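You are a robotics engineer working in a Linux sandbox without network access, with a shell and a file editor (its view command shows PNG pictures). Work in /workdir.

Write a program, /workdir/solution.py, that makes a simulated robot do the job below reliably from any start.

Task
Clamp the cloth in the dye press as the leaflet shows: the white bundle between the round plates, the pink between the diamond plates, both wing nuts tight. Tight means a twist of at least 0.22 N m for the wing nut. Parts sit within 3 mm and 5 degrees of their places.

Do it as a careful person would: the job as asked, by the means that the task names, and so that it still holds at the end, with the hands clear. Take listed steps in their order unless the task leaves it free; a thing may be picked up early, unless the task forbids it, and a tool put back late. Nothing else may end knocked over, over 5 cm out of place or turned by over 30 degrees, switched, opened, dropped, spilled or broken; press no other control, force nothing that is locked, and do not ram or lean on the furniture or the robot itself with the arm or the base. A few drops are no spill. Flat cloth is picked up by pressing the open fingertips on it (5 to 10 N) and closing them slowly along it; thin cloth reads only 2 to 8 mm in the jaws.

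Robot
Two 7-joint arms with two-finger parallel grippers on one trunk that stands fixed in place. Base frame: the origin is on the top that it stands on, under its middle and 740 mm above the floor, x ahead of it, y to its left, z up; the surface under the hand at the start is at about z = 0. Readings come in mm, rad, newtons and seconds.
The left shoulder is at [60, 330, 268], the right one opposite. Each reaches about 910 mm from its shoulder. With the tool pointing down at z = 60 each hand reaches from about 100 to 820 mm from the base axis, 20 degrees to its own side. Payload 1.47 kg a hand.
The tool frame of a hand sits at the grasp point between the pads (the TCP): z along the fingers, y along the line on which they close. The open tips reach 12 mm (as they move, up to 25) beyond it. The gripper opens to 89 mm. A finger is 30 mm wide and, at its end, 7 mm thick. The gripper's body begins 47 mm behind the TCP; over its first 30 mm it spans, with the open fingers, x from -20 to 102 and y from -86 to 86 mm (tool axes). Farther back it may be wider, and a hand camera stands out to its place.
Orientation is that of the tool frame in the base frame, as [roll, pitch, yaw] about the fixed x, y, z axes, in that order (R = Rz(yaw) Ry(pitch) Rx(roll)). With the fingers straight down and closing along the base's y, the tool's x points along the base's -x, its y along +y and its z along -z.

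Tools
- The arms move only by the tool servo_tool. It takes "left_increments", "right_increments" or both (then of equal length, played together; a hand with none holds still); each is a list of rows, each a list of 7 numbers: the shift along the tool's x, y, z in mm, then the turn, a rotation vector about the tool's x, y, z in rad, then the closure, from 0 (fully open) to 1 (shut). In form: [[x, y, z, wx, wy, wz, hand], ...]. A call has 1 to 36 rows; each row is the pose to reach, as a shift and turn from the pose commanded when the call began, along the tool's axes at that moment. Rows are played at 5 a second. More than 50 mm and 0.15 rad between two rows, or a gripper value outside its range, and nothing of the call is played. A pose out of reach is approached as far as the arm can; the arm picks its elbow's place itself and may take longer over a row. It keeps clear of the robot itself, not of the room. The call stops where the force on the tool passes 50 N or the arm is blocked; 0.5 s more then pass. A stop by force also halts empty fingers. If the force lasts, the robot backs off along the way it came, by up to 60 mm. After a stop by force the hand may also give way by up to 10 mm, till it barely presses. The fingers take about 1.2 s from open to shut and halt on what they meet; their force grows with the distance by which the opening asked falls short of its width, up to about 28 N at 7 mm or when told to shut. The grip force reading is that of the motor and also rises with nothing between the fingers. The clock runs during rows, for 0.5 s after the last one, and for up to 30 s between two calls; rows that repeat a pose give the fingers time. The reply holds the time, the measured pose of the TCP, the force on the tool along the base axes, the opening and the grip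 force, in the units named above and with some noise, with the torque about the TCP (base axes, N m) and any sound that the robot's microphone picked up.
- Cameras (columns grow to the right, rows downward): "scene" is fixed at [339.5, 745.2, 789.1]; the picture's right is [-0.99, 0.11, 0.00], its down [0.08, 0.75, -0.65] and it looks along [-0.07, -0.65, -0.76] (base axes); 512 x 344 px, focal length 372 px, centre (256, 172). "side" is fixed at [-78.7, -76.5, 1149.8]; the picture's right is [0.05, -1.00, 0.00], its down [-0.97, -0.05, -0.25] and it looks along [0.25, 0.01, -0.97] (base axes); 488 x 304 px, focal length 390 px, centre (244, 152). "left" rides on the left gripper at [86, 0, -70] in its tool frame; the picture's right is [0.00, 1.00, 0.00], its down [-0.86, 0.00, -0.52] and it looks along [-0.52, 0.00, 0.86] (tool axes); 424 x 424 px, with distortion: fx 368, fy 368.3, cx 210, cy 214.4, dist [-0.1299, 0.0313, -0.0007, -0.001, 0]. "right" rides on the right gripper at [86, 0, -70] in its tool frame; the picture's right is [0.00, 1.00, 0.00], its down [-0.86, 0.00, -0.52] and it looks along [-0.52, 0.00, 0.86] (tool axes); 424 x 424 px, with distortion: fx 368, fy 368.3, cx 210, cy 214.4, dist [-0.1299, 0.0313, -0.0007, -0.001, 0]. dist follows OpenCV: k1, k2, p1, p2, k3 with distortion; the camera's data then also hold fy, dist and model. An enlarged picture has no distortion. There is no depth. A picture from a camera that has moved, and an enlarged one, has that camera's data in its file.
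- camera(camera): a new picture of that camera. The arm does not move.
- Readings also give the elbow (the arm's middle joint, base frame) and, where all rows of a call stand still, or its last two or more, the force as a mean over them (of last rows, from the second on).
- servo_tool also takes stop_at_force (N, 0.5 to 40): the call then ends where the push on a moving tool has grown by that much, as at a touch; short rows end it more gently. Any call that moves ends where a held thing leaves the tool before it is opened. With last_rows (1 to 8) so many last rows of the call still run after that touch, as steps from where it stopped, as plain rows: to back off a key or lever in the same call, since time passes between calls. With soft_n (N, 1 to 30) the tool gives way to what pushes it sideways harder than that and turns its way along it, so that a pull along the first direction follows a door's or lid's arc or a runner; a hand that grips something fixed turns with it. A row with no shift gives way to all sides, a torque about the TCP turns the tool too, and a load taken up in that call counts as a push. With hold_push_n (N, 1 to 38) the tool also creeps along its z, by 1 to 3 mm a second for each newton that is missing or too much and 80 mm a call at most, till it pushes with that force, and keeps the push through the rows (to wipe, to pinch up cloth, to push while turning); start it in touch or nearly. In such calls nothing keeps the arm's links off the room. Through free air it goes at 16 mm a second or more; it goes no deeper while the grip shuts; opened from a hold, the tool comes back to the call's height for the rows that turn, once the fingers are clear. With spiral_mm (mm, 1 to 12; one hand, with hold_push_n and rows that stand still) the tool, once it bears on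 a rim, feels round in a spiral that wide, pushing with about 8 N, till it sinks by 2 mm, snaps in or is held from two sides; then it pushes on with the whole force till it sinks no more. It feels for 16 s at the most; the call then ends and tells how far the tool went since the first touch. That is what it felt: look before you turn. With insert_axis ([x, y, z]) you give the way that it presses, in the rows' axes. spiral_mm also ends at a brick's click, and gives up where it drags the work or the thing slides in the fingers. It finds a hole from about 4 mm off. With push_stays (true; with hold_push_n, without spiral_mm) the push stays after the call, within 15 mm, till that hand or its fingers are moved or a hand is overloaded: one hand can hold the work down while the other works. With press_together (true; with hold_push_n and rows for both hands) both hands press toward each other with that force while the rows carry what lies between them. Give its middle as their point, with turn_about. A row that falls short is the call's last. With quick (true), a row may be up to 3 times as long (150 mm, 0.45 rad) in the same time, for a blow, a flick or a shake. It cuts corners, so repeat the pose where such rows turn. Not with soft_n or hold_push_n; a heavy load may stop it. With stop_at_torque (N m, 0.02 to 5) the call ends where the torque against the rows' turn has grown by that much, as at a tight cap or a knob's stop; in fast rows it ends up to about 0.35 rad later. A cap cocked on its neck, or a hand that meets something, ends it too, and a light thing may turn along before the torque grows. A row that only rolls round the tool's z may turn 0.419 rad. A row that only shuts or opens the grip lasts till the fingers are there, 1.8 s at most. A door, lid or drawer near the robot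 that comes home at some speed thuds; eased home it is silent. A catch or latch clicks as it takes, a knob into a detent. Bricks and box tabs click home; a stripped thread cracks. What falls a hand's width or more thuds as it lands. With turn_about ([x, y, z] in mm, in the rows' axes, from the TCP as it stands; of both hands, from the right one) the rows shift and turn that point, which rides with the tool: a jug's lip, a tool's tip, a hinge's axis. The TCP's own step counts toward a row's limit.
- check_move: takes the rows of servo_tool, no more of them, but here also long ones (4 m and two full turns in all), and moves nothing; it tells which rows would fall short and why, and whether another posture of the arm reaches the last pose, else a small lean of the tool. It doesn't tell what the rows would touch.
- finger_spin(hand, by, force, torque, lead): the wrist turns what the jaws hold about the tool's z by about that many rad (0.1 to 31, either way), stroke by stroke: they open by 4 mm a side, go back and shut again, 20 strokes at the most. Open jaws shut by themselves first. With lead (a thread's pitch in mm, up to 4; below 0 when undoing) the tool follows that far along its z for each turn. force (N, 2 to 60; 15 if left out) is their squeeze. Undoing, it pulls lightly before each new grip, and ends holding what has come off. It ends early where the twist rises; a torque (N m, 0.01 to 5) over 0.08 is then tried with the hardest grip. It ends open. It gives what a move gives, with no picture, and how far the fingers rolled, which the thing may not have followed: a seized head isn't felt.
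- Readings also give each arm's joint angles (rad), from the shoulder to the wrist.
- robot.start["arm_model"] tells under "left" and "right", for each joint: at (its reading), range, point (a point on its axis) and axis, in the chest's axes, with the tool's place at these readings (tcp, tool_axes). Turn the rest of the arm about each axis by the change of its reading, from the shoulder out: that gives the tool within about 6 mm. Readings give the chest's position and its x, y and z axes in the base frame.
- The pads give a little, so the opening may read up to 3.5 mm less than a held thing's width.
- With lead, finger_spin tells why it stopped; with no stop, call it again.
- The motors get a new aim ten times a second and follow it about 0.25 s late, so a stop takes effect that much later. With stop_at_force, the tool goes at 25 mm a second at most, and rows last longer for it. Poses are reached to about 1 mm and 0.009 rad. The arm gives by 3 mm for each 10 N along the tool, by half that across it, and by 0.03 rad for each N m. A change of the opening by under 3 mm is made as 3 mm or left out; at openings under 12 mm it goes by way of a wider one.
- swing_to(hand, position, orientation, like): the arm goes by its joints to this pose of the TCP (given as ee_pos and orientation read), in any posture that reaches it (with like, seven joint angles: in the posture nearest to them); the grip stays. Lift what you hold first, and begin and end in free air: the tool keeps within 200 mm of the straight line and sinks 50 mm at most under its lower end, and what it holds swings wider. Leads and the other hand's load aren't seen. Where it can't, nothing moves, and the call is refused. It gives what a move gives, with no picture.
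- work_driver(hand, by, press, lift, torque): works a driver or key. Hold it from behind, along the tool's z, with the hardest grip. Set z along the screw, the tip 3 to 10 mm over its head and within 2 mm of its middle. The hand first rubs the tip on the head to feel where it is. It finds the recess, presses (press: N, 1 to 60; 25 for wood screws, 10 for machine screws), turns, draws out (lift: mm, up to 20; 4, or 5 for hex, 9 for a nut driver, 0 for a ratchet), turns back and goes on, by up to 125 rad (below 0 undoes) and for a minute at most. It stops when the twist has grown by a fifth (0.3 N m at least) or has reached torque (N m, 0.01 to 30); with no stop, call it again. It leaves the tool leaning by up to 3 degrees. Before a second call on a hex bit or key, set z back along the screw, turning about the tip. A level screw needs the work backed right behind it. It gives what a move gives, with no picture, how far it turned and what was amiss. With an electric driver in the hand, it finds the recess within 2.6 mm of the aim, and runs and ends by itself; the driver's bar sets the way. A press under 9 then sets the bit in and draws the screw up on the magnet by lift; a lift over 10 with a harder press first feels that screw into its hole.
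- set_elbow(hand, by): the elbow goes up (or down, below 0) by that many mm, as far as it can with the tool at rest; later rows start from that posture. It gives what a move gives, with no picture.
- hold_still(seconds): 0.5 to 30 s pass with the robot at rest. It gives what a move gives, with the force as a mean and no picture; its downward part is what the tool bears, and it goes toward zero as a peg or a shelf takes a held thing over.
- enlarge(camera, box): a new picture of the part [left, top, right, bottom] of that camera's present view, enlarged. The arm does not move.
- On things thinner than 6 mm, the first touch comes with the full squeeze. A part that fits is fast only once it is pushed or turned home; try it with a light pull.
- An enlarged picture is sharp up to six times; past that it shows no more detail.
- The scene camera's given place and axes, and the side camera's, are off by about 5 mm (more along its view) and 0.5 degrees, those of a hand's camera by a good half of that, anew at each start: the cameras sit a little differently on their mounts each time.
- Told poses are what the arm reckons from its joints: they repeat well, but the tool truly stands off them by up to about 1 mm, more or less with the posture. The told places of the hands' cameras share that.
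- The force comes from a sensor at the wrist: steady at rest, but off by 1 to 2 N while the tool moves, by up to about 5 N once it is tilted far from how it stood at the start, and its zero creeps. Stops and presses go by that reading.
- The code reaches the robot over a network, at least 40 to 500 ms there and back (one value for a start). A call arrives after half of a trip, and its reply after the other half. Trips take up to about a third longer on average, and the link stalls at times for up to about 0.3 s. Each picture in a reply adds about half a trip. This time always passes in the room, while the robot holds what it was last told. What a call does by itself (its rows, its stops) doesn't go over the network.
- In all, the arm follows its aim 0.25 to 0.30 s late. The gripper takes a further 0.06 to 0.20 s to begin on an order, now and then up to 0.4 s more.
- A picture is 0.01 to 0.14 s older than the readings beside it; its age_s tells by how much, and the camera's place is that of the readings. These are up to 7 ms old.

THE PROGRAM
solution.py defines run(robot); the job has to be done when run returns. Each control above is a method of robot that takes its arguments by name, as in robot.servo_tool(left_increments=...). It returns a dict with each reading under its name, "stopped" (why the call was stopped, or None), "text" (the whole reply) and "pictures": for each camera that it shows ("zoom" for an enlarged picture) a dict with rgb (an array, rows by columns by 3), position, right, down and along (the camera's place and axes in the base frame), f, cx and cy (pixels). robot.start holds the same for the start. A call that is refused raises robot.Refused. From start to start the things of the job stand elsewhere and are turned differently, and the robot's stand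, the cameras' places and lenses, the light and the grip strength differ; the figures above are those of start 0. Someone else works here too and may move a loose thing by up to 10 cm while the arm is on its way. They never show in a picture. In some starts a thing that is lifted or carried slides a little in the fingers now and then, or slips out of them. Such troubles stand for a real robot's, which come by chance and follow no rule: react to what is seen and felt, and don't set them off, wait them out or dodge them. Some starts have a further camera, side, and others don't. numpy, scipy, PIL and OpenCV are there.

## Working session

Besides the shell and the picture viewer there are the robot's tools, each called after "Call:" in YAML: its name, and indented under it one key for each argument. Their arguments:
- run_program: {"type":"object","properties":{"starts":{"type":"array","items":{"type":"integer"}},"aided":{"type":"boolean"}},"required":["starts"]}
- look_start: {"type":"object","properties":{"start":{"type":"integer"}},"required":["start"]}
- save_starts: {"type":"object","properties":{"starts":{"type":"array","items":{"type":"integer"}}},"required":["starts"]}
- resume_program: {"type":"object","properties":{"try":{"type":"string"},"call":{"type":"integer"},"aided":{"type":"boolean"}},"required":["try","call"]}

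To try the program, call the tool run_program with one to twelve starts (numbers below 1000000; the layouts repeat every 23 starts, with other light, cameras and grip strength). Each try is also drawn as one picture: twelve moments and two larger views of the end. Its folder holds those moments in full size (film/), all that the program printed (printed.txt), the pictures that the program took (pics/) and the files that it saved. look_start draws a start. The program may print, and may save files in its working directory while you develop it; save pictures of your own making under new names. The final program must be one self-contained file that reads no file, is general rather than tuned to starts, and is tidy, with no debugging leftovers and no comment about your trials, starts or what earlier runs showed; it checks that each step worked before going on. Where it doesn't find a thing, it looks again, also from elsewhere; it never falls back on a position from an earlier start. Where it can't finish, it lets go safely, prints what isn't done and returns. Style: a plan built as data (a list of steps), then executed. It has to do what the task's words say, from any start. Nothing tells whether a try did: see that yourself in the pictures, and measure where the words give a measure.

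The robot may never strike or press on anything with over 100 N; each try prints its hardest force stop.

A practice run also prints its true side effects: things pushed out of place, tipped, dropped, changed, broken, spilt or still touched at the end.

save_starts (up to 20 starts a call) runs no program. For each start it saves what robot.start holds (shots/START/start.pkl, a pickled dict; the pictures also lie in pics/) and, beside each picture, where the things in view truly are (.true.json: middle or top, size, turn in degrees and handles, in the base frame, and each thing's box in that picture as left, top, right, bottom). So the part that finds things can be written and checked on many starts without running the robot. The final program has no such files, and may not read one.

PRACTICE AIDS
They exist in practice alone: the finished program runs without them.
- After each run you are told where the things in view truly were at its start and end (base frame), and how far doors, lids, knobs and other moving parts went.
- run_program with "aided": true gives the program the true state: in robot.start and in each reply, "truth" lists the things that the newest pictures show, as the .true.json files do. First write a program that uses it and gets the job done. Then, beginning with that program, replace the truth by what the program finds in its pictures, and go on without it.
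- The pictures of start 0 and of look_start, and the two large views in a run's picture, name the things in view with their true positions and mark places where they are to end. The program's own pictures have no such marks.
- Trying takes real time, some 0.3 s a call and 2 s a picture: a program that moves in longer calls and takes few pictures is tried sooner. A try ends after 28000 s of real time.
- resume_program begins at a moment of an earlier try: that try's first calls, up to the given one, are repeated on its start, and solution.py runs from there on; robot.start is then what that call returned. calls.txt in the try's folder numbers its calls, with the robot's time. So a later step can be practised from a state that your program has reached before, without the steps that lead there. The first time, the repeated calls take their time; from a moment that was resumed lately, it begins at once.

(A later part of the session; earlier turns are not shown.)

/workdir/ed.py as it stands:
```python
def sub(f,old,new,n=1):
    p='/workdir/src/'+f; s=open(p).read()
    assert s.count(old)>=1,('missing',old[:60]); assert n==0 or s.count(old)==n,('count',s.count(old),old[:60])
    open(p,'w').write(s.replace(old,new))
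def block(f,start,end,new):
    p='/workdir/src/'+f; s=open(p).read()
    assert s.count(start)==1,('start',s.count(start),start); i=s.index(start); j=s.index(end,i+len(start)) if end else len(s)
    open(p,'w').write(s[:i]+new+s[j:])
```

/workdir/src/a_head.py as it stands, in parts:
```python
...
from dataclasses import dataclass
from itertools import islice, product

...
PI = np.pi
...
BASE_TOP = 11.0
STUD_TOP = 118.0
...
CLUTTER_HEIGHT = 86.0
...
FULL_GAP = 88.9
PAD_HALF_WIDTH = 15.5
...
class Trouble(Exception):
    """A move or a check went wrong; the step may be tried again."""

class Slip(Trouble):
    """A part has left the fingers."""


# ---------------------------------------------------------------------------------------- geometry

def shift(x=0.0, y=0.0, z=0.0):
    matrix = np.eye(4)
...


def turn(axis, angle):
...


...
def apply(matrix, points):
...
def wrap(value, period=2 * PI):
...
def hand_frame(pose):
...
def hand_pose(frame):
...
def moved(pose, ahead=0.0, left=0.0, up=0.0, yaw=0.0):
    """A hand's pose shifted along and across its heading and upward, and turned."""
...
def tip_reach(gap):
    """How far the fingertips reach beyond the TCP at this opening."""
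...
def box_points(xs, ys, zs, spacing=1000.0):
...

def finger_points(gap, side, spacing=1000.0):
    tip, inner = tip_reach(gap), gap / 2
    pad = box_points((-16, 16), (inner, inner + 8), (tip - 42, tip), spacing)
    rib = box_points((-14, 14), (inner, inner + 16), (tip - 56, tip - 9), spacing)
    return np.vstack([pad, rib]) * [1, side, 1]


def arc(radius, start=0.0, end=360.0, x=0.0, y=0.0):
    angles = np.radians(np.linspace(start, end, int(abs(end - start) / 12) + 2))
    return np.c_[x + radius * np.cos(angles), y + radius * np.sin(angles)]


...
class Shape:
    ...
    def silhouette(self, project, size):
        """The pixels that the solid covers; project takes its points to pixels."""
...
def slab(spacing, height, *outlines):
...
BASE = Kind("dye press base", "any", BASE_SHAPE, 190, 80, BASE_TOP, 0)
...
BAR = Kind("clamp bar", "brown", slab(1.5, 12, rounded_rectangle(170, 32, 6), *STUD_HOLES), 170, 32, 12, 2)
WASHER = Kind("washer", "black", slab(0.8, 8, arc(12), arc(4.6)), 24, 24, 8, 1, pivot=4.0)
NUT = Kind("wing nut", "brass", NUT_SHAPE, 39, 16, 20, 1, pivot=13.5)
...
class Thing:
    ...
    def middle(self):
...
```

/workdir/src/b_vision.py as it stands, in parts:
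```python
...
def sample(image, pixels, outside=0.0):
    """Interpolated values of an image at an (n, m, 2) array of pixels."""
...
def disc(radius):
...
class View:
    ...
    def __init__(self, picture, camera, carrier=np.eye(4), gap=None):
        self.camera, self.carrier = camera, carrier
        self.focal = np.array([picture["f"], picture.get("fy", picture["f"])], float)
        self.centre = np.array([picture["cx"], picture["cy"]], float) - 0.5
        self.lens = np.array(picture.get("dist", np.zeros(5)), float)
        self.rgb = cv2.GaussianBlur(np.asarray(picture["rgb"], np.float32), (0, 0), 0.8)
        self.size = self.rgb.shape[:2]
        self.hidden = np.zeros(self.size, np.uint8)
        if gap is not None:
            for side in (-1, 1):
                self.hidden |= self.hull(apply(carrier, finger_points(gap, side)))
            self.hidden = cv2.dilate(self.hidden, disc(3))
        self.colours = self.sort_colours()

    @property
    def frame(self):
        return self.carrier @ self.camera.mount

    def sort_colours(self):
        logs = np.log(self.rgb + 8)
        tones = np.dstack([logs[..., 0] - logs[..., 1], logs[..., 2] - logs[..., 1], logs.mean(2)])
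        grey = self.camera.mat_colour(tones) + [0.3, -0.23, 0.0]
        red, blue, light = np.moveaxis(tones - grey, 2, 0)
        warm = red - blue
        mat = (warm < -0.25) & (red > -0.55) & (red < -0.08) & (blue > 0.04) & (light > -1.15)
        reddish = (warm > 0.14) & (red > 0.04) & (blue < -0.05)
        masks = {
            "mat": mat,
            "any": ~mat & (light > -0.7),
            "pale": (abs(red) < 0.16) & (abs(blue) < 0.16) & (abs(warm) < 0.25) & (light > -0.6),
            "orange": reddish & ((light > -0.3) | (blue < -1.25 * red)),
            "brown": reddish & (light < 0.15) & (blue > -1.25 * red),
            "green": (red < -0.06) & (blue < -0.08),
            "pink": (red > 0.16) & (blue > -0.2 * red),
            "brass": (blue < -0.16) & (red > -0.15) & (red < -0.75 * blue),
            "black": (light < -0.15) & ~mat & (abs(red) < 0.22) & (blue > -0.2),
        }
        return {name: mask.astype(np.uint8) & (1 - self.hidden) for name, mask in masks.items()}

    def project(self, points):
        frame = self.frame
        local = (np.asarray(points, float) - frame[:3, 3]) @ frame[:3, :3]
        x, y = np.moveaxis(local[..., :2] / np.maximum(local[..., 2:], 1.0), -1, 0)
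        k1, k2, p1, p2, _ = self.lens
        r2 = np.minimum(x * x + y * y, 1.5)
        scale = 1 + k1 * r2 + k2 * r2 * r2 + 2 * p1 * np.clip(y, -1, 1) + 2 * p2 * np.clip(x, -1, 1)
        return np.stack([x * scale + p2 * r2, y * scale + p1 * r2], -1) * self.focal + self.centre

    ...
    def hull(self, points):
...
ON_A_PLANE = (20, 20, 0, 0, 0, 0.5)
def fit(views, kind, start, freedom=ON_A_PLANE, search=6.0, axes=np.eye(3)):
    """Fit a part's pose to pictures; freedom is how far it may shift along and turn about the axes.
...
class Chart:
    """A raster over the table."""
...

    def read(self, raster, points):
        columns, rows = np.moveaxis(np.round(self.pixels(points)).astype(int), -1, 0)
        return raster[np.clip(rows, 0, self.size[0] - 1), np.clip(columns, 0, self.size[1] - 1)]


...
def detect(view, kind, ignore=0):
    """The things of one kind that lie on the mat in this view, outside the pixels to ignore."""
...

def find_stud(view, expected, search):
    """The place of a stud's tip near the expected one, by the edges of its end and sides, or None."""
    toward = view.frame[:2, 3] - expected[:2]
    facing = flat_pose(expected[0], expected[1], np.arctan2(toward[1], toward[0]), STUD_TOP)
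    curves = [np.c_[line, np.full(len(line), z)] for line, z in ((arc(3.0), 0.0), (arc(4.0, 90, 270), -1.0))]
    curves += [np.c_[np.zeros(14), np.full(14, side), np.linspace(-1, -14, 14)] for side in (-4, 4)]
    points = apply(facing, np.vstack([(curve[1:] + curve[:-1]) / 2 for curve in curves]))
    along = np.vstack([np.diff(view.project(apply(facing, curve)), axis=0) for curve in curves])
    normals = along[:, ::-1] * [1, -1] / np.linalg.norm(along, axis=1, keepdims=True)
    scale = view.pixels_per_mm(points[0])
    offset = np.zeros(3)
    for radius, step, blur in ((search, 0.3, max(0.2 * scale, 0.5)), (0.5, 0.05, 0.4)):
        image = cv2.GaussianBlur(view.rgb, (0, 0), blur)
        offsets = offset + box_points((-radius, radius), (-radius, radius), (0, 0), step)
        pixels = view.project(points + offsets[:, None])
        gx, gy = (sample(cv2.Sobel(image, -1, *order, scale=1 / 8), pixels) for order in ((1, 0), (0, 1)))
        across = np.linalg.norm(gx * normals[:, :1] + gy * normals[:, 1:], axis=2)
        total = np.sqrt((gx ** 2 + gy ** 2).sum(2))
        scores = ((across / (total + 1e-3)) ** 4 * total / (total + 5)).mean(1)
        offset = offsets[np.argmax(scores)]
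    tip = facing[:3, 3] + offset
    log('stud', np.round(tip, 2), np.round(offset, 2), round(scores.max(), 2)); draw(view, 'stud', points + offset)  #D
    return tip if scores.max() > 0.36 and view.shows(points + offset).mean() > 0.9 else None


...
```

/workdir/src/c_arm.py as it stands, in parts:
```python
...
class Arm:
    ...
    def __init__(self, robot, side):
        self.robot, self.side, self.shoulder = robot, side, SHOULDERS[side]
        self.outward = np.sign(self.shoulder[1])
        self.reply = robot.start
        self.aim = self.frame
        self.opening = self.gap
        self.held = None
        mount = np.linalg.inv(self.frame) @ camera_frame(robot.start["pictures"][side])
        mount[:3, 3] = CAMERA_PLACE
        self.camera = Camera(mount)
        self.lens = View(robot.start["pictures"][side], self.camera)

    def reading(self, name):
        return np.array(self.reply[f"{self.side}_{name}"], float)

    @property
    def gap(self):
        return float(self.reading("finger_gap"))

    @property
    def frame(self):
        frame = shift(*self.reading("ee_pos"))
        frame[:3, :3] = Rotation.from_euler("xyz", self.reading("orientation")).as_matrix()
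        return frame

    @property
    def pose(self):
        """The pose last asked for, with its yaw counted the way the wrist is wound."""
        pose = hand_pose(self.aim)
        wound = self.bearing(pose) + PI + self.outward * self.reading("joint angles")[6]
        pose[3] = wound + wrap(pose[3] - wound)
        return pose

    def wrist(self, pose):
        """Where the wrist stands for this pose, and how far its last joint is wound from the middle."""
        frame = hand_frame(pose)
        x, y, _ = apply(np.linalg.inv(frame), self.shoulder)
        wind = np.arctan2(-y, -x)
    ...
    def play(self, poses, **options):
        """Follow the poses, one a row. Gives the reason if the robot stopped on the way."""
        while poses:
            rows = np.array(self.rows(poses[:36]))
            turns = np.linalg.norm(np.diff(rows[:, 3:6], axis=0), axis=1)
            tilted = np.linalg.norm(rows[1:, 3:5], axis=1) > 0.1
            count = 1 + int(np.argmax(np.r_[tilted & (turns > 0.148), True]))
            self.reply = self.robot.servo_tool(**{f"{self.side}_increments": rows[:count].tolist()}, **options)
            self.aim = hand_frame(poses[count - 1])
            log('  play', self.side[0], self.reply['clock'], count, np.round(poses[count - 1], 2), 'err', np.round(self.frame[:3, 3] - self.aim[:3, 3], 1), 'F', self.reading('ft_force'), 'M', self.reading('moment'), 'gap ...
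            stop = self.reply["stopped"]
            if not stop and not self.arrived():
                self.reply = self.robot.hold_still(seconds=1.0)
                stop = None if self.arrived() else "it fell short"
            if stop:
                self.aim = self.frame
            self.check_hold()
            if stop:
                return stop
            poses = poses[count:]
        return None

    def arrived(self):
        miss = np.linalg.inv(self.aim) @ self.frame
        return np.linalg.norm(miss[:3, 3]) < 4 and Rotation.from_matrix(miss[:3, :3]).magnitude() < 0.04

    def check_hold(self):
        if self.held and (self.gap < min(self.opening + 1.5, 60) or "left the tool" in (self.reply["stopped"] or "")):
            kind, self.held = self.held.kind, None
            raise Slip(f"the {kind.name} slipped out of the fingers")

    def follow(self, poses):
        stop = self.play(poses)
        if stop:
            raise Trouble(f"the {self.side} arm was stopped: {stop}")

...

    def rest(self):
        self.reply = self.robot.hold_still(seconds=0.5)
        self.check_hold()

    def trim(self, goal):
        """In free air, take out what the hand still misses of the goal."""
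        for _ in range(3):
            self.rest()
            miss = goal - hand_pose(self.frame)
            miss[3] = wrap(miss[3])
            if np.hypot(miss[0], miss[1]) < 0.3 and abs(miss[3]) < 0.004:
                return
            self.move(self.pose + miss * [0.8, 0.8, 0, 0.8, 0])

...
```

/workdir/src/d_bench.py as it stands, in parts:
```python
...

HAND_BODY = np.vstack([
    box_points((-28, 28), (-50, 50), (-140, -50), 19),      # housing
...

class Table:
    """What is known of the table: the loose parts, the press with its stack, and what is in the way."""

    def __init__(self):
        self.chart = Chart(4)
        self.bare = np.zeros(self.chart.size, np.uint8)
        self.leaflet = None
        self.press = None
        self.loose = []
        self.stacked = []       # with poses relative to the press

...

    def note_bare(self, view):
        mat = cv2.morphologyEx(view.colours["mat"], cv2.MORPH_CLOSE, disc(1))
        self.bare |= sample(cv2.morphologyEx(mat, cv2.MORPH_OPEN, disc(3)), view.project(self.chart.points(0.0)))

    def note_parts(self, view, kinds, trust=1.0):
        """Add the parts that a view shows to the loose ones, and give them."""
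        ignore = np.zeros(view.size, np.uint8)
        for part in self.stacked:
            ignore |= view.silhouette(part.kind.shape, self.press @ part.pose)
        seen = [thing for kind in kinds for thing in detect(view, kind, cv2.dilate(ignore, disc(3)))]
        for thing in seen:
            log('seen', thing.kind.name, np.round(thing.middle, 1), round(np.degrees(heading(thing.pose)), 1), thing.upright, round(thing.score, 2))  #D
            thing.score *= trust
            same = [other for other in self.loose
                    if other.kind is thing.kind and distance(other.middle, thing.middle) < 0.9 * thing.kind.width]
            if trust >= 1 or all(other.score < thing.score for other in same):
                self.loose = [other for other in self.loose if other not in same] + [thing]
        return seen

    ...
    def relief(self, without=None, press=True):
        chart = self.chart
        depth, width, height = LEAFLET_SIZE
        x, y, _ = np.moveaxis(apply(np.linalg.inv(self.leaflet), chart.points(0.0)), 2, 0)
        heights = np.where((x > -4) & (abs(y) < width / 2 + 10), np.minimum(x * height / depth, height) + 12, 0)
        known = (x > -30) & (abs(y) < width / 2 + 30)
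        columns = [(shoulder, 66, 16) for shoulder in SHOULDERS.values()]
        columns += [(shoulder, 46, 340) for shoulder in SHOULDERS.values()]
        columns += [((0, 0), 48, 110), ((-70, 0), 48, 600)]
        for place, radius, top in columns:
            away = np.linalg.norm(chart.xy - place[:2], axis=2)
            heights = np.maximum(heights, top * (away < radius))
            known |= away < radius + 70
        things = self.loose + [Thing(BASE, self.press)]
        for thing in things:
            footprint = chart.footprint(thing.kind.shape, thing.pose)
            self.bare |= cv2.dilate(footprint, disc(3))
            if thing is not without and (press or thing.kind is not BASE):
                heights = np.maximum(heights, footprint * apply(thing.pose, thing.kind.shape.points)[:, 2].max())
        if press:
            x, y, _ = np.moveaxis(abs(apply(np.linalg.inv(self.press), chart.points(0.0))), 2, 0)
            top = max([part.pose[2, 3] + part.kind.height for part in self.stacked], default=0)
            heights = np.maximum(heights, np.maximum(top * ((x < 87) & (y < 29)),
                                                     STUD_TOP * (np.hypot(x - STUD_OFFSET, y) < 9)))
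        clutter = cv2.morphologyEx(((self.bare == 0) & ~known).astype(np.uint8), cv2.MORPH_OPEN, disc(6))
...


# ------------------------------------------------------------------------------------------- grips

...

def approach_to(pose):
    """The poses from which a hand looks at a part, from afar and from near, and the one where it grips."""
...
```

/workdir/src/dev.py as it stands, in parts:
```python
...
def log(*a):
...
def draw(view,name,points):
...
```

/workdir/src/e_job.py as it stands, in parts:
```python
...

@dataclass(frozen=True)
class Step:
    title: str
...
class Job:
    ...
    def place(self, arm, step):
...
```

View /workdir/my/s2.png

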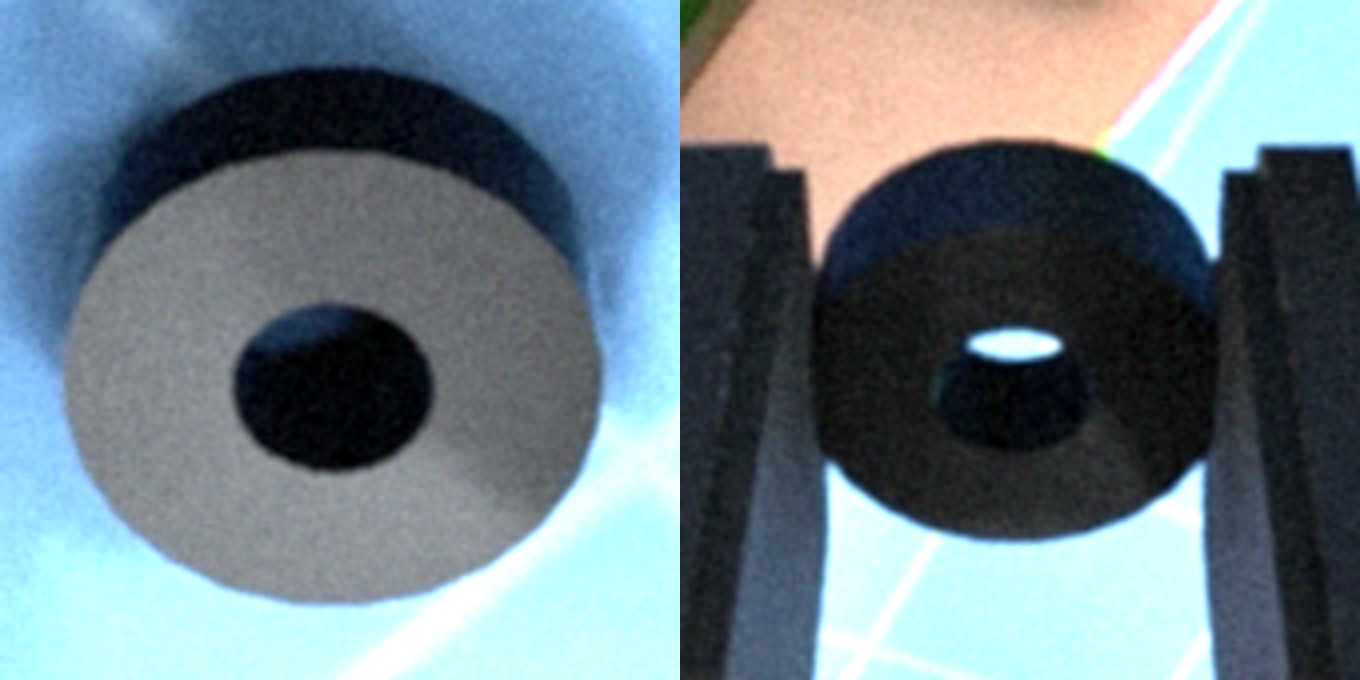

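```bash
cd /workdir && cp -r src src_v1
python3 - <<'EOF'
from ed import *
# ---- head
sub('a_head.py','''

class Slip(Trouble):
    """A part has left the fingers."""
''','')
sub('a_head.py','from itertools import','from functools import lru_cache\nfrom itertools import')
block('a_head.py','def finger_points','def arc(','''def finger_boxes(gap, side):
    tip, inner = tip_reach(gap), side * gap / 2
    return [((-16, 16), (inner, inner + side * 8), (tip - 42, tip)),
            ((-14, 14), (inner, inner + side * 16), (tip - 56, tip - 9))]


def finger_points(gap, side):
    return np.vstack([box_points(*box) for box in finger_boxes(gap, side)])


''')
sub('a_head.py','slab(0.8, 8, arc(12), arc(4.6))','slab(0.8, 8, arc(11.9), arc(4.4))')
block('a_head.py','''    @property
    def upright''',None,'''    @property
    def points(self):
        return apply(self.pose, self.kind.shape.points)

    @property
    def upright(self):
        return self.pose[2, 2] > 0.998

    @property
    def on_mat(self):
        """Whether it lies on the mat in one of the usual ways."""
        return self.points[:, 2].min() < 2 and (self.upright or self.kind.pivot and abs(self.pose[2, 2]) < 0.01)


''')
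# ---- arm
sub('c_arm.py','''        self.held = None
        mount''','''        self.held = None
        self.other = None
        mount''')
block('c_arm.py','''            self.aim = hand_frame(poses[count - 1])
''','    def check_hold','''            self.aim = hand_frame(poses[count - 1])
            log('  play', self.side[0], self.reply['clock'], count, np.round(poses[count - 1], 2), 'err', np.round(self.frame[:3, 3] - self.aim[:3, 3], 1), 'F', self.reading('ft_force'), 'M', self.reading('moment'), 'gap', self.gap, 'q7', self.reading('joint angles')[6], options or '', (self.reply['stopped'] or '')[:90])  #D
            stop, slack = self.reply["stopped"], 4 + 0.015 * np.linalg.norm(rows[count - 1, :3])
            if not stop and not self.within(slack):
                self.reply = self.robot.hold_still(seconds=1.0)
                stop = None if self.within(slack) else "it fell short"
            if stop or "hold_push_n" in options:
                self.other.reply = self.reply
                self.aim, self.other.aim = self.frame, self.other.frame
            self.check_hold()
            if stop:
                return stop
            poses = poses[count:]
        return None

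    def within(self, slack):
        """Whether the hand is this near its aim; a turn counts as it would 100 mm from the TCP."""
        miss = np.linalg.inv(self.aim) @ self.frame
        return max(np.linalg.norm(miss[:3, 3]), 100 * Rotation.from_matrix(miss[:3, :3]).magnitude()) < slack

''')
sub('c_arm.py','raise Slip(','raise Trouble(')
sub('c_arm.py','''        self.rest()
        if points is None:''','''        self.rest()
        if not self.within(1.6):
            self.aim = self.frame
        if points is None:''')
sub('c_arm.py','''    def rest(self):''','''    def feel_round(self):
        """Press the held part on a stud's tip and circle until the hole takes it."""
        self.play([self.pose] * 3, hold_push_n=5.0, spiral_mm=4.0)
        log('SPIRAL', self.reply['text'][:300])  #D

    def rest(self):''')
# ---- vision
sub('b_vision.py','''    def project(self, points):''','''    def hide(self, mask):
        self.hidden = self.hidden | mask
        self.colours = {name: colour & (1 - mask) for name, colour in self.colours.items()}

    def project(self, points):''')
sub('b_vision.py','''        if gap is not None:
            for side in (-1, 1):
                self.hidden |= self.hull(apply(carrier, finger_points(gap, side)))
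            self.hidden = cv2.dilate(self.hidden, disc(3))
        self.colours = self.sort_colours()
''','''        self.colours = self.sort_colours()
        if gap is not None:
            for side in (-1, 1):
                self.hide(cv2.dilate(self.hull(apply(carrier, finger_points(gap, side))), disc(3)))
''')
sub('b_vision.py','mask.astype(np.uint8) & (1 - self.hidden) for','mask.astype(np.uint8) for')
sub('b_vision.py','def find_stud(','''class Hunt:
    """The search of several views for a part that may lie in any way, among things already known."""
    CELL = 2.5

    def __init__(self, views, kind, known):
        self.views, self.kind, self.clues = views, kind, []
        for view in views:
            own = view.colours[kind.colour] > 0
            covered, explained = view.hidden > 0, np.zeros(view.size, bool)
            for thing in sorted(known, key=lambda thing: thing.middle[2]):
                inside = view.silhouette(thing.kind.shape, thing.pose)
                alike = own[inside > 0].sum() > 0.3 * inside.sum()
                explained[(cv2.dilate(inside, disc(3)) if alike else inside) > 0] = alike
                covered |= (inside > 0) & (thing.middle[2] > 22)
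            self.clues.append((own & ~explained, own & explained, covered & ~own))

    def agreement(self, pose):
        """How well the part, at this pose, accounts for the pixels of its colour that nothing else explains."""
        matched = total = 0.0
        for view, (new, shared, covered) in zip(self.views, self.clues):
            inside = view.silhouette(self.kind.shape, pose)
            near = cv2.dilate(inside, disc(10)) > inside
            inside = inside > 0
            matched += new[inside].sum() + 0.5 * shared[inside].sum()
            total += inside.sum() - 0.3 * shared[inside].sum() - 0.8 * covered[inside].sum() + new[near].sum()
        return matched / max(total, 1.0)

    def likelihood(self, points):
        """For each point, how much it looks like a piece of the part from all sides."""
        possible, evidence = 1.0, 0.0
        for view, (new, shared, covered) in zip(self.views, self.clues):
            pixels = view.project(points)
            allowed, seen = (cv2.dilate(np.float32(image), disc(1)) for image in (new | shared | covered, new + 0.4 * shared))
            possible *= 0.3 + 0.7 * sample(allowed, pixels, outside=1.0)
            evidence += sample(seen, pixels)
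        return possible * evidence / len(self.views)

    def guesses(self, place, floor):
        """Likely poses near a place, by a random search; floor gives the height of what is known at any point."""
        chart = Chart(self.CELL, place[:2] - 190, place[:2] + 190)
        ground = floor(chart.xy) - 2
        field = np.dstack([self.likelihood(chart.points(z)) * (z >= ground) for z in np.arange(0, 150, self.CELL)])
        field = np.pad(field.transpose(1, 0, 2), 1)
        origin = np.r_[chart.low, 0] - self.CELL
        half = np.array([self.kind.length, self.kind.width, self.kind.height]) / 2
        edge = self.kind.shape.points[::len(self.kind.shape.points) // 70] - [0, 0, half[2]]
        probes = np.vstack([edge * (1 - 1 / half), edge * (1 + 6 / half)])
        weights = np.repeat([1.0, -0.6], len(edge))
        random = np.random.default_rng(0)

        def scores(values, middles, turns):
            points = middles[:, None] + np.einsum("nij,pj->npi", turns.as_matrix(), probes)
            cells = np.clip(np.round((points - origin) / self.CELL).astype(int), 0, np.array(field.shape) - 1)
            return values[tuple(np.moveaxis(cells, 2, 0))] @ weights

        coarse, fine = (ndimage.gaussian_filter(field, sigma) for sigma in (1.2, 0.5))
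        labels, count = ndimage.label(coarse > 0.55 * coarse.max())
        sizes = ndimage.sum(coarse ** 2, labels, np.arange(1, count + 1))
        for label in np.repeat(np.argsort(-sizes)[:3] + 1, 3):
            middles = origin + self.CELL * random.choice(np.argwhere(labels == label), 3000)
            angles = random.uniform(-PI, PI, (3000, 3))
            angles[:, :2] *= random.uniform(0, 1, (3000, 2)) ** 3
            turns = Rotation.from_euler("xyz", angles)
            for spread in np.geomspace(7.0, 0.5, 14):
                best = np.repeat(np.argsort(-scores(coarse if spread > 2 else fine, middles, turns))[:40], 20)
                steps = spread * random.normal(size=(800, 6)) * random.uniform(size=(800, 1))
                middles = middles[best] + steps[:, :3]
                turns = turns[best] * Rotation.from_rotvec(steps[:, 3:] / half[[1, 0, 0]])
            best = int(np.argmax(scores(fine, middles, turns)))
            pose = shift(*middles[best])
            pose[:3, :3] = turns[best].as_matrix()
            yield pose @ turn("x", PI * (pose[2, 2] < 0 and self.kind is not NUT)) @ shift(z=-half[2])

    def find(self, place, floor):
        """The part, or None. It is taken to lie plainly on the mat unless another pose fits clearly better."""
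        def refined(poses, freedom):
            poses = poses + [fit(self.views, self.kind, pose, freedom, 3.0)[0] for pose in poses]
            return [Thing(self.kind, pose, self.agreement(pose)) for pose in poses]

        things = refined([thing.pose for view in self.views for thing in detect(view, self.kind)], ON_A_PLANE)
        if all(thing.score < 0.8 for thing in things):
            things += refined(list(self.guesses(place, floor)), (3, 3, 3, 0.1, 0.1, 0.1))
        best = max(things, key=lambda thing: thing.score + 0.08 * thing.on_mat, default=None)
        for t in sorted(things, key=lambda t: -t.score)[:3] + [best] * bool(best): log('  hunt', t.kind.name, np.round(t.middle, 1), np.round(Rotation.from_matrix(t.pose[:3, :3]).as_euler('xyz', degrees=True)), round(t.score, 2), bool(t.on_mat))  #D
        for view in self.views * bool(best): draw(view, 'hunt', best.points)  #D
        return best if best and best.score > 0.45 else None


def find_stud(''')
# ---- bench
block('d_bench.py','HAND_BODY = ','class Table','''HAND_BOXES = [
    ((-28, 28), (-50, 50), (-140, -50)),    # housing
    ((-34, 34), (-34, 34), (-290, -140)),   # wrist
    ((74, 105), (-19, 19), (-99, -70)),     # camera
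    ((40, 70), (0, 0), (-115, -100)),       # its strut
    ((-60, -40), (-16, 16), (-121, -82)),   # plug
]


@lru_cache(maxsize=None)
def hand_model(gap):
    """Points all over the fingers, points all over the rest of the hand, and boxes that enclose them."""
    steps = np.linspace((gap / 2 + 16, tip_reach(gap) - 45), (min(gap / 2 + 47, 86), -55), 4)[1:]
    body = HAND_BOXES + [((-10, 10), (side * (y - 15), side * y), (-68, z + 3)) for y, z in steps for side in (-1, 1)]
    fingers = finger_boxes(gap, -1) + finger_boxes(gap, 1)
    return (np.vstack([box_points(*box, 11) for box in fingers]), np.vstack([box_points(*box, 23) for box in body]),
            np.sort(fingers + body, axis=2))


class Relief:
    """The heights of what stands on the table, and points along the studs, to keep a hand clear of them."""

    def __init__(self, chart, heights, studs):
        self.chart, self.heights, self.studs = chart, heights, studs
        self.widened = cv2.dilate(heights, disc(2))
        self.room = cv2.distanceTransform((heights <= 0).astype(np.uint8), cv2.DIST_L2, 3) * chart.cell

    def height_at(self, points):
        return self.chart.read(self.heights, points)

    def room_at(self, points):
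        return self.chart.read(self.room, points)

    def clear(self, arm, pose, gap, held=None):
        """Whether the hand, and what it holds, is clear of everything at this pose."""
        frame = hand_frame(pose)
        fingers, body, boxes = hand_model(round(gap))
        if held:
            body = np.vstack([body, held.points[::5]])
            boxes = np.vstack([boxes, [np.c_[held.points.min(0), held.points.max(0)]]])
        studs = apply(np.linalg.inv(frame), self.studs)[:, None]
        fingers, body = apply(frame, fingers), np.vstack([apply(frame, body), arm.wrist(pose)[0] - [0, 0, 70]])
        return not (((studs > boxes[..., 0] - 6) & (studs < boxes[..., 1] + 6)).all(2).any()
                    or (fingers[:, 2] < self.height_at(fingers) + 0.5).any()
                    or (body[:, 2] < self.chart.read(self.widened, body) + 3).any())


''')
sub('d_bench.py','''    def note_bare(''','''    def stack(self):
        return [Thing(part.kind, self.press @ part.pose) for part in self.stacked.values()]

    def things(self):
        return [Thing(BASE, self.press), *self.stack(), *self.loose]

    def note_bare(''')
sub('d_bench.py','''self.stacked = []       # with poses relative to the press''','''self.stacked = {}       # for each step, its part with a pose relative to the press''')
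sub('d_bench.py','''        for part in self.stacked:
            ignore |= view.silhouette(part.kind.shape, self.press @ part.pose)''','''        for part in self.stack():
            ignore |= view.silhouette(part.kind.shape, part.pose)''')
block('d_bench.py','''        things = self.loose + [Thing(BASE''','# ------------------------------------------------------------------------------------------- grips','''        for thing in self.things() if press else self.loose:
            footprint = chart.footprint(thing.kind.shape, thing.pose)
            self.bare |= cv2.dilate(footprint, disc(3))
            if thing is not without:
                tops = np.zeros(chart.size, np.float32)
                np.maximum.at(tops, chart.cells(thing.points), thing.points[:, 2])
                tops = cv2.dilate(tops, disc(thing.kind.width / 2 / chart.cell + 1))
                heights = np.maximum(heights, footprint * tops)
        clutter = cv2.morphologyEx(((self.bare == 0) & ~known).astype(np.uint8), cv2.MORPH_OPEN, disc(6))
        studs = np.vstack([self.studs(z) for z in np.arange(STUD_TOP, BASE_TOP, -10)]) if press else np.zeros((0, 3))
        return Relief(chart, np.maximum(heights, clutter * CLUTTER_HEIGHT).astype(np.float32), studs)


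''')
sub('b_vision.py','''    def read(self, raster, points):
        columns, rows = np.moveaxis(np.round(self.pixels(points)).astype(int), -1, 0)
        return raster[np.clip(rows, 0, self.size[0] - 1), np.clip(columns, 0, self.size[1] - 1)]
''','''    def cells(self, points):
        columns, rows = np.moveaxis(np.round(self.pixels(points)).astype(int), -1, 0)
        return np.clip(rows, 0, self.size[0] - 1), np.clip(columns, 0, self.size[1] - 1)

    def read(self, raster, points):
        return raster[self.cells(points)]
''')
block('d_bench.py','@dataclass(frozen=True)\nclass Grip','def approach_to','''ENDS, SIDES, FACES = range(3)
TILT_TO_TAKE, TILT_TO_STAND = 0.95, -0.42
BETWEEN_STUDS = -4.0    # grips this far toward the camera leave both studs clear of the hand


@dataclass(frozen=True)
class Grip:
    """A way to take a part: the hand's rough yaw, its tilt, how far ahead of the middle, and by what."""
    yaw: float
    tilt: float = 0.0
    ahead: float = 0.0
    by: int = SIDES
    rise: float = 0.0

    def width(self, kind):
        return (kind.length, kind.width, kind.height)[self.by]

    def opening(self, kind):
        return min(self.width(kind) + 13, FULL_GAP)

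    def pose(self, thing):
        kind, yaw = thing.kind, self.yaw
        if kind is not WASHER or abs(thing.pose[2, 2]) < 0.7:
            yaw += wrap(grip_yaws(thing, self.by)[0] - yaw, PI)
        x, y, _ = apply(thing.pose, [0, 0, kind.pivot or kind.height / 2])
        off = abs((thing.points[:, :2] - [x, y]) @ [np.cos(yaw), np.sin(yaw)] - self.ahead)
        heights = thing.points[off < off.min() + (20 if kind.pivot else 4), 2]
        z = max(heights.min(), heights.max() - 30, 0.0) + (1.7 if kind.holes else 4.0) + self.rise
        past_corner = 2 / np.tan(2 * self.tilt) if self.tilt else 0.0
        lowest = moved(np.array([x, y, z, yaw, self.tilt]), ahead=self.ahead + past_corner)
        corner = shift(-np.sign(self.tilt) * PAD_HALF_WIDTH, 0, tip_reach(self.width(kind)))
        return hand_pose(hand_frame(lowest) @ np.linalg.inv(corner))


def grip_yaws(thing, by=SIDES):
    """The yaws at which the jaws close along one of a part's axes; none if that is too steep."""
    axis = thing.pose[:3, by]
    if thing.kind is WASHER and by != FACES:
        if abs(thing.pose[2, 2]) >= 0.7:
            return np.arange(0, 2 * PI, PI / 8)
        axis = np.cross(thing.pose[:3, 2], [0, 0, 1])
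    return np.arctan2(axis[1], axis[0]) + np.array([PI / 2, -PI / 2]) if abs(axis[2]) < 0.75 else []


def fitting_grips(thing):
    """Grips with which a part can go straight onto the press."""
    ahead = 0.0 if thing.kind.pivot else BETWEEN_STUDS
    ready = thing.upright and (thing.on_mat or not thing.kind.holes)
    return [Grip(yaw, ahead=ahead) for yaw in grip_yaws(thing)] if ready else []


def righting_grips(thing):
    """Grips with which a small part that lies on its side can be stood up."""
    toward_top = np.arctan2(thing.pose[1, 2], thing.pose[0, 2])
    yaws = [toward_top] if thing.kind is NUT else [toward_top, toward_top + PI]
    return [Grip(yaw, TILT_TO_TAKE, by=ENDS) for yaw in yaws] if thing.on_mat and not thing.upright else []


def shifting_grips(thing):
    """All grips that will do to move a part to a handier place."""
    kind = thing.kind
    ways = [ENDS, SIDES, FACES] if kind is NUT else [SIDES, FACES]
    offsets = [0.0] if kind.pivot else [0.0, -52.0, 52.0] if kind.holes else [0.0, -22.0, 22.0]
    level = np.hypot(*thing.pose[:2, 0])
    tilts = [0.0, 0.25, -0.25, 0.45, -0.45, 0.62, 0.8]
    rises = [0.0] if thing.on_mat else [0.0, 2.5]
    return [Grip(yaw, tilt, ahead * level, by, rise) for by in ways
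            for yaw, tilt, ahead, rise in product(grip_yaws(thing, by), tilts, offsets, rises)]


''')
EOF
sed -n '/def handy_places/,/def choose_move/p' src/e_job.py | sed -n '8,14p'
```

```text
        gap = held.kind.length + 13 if held.kind.pivot else held.kind.width + 13
        for spot in spots[[index for index in np.argsort(costs) if room[index] > held.kind.width / 2 + 12]][:150]:
            options = []
            for yaw in np.arange(0, 2 * PI, PI / 6):
                pose = np.array([0, 0, z, yaw, tilt])
                pose[:2] = spot[:2] - apply(hand_frame(pose), held.middle)[:2]
                after = Thing(held.kind, hand_frame(pose) @ held.pose)
```

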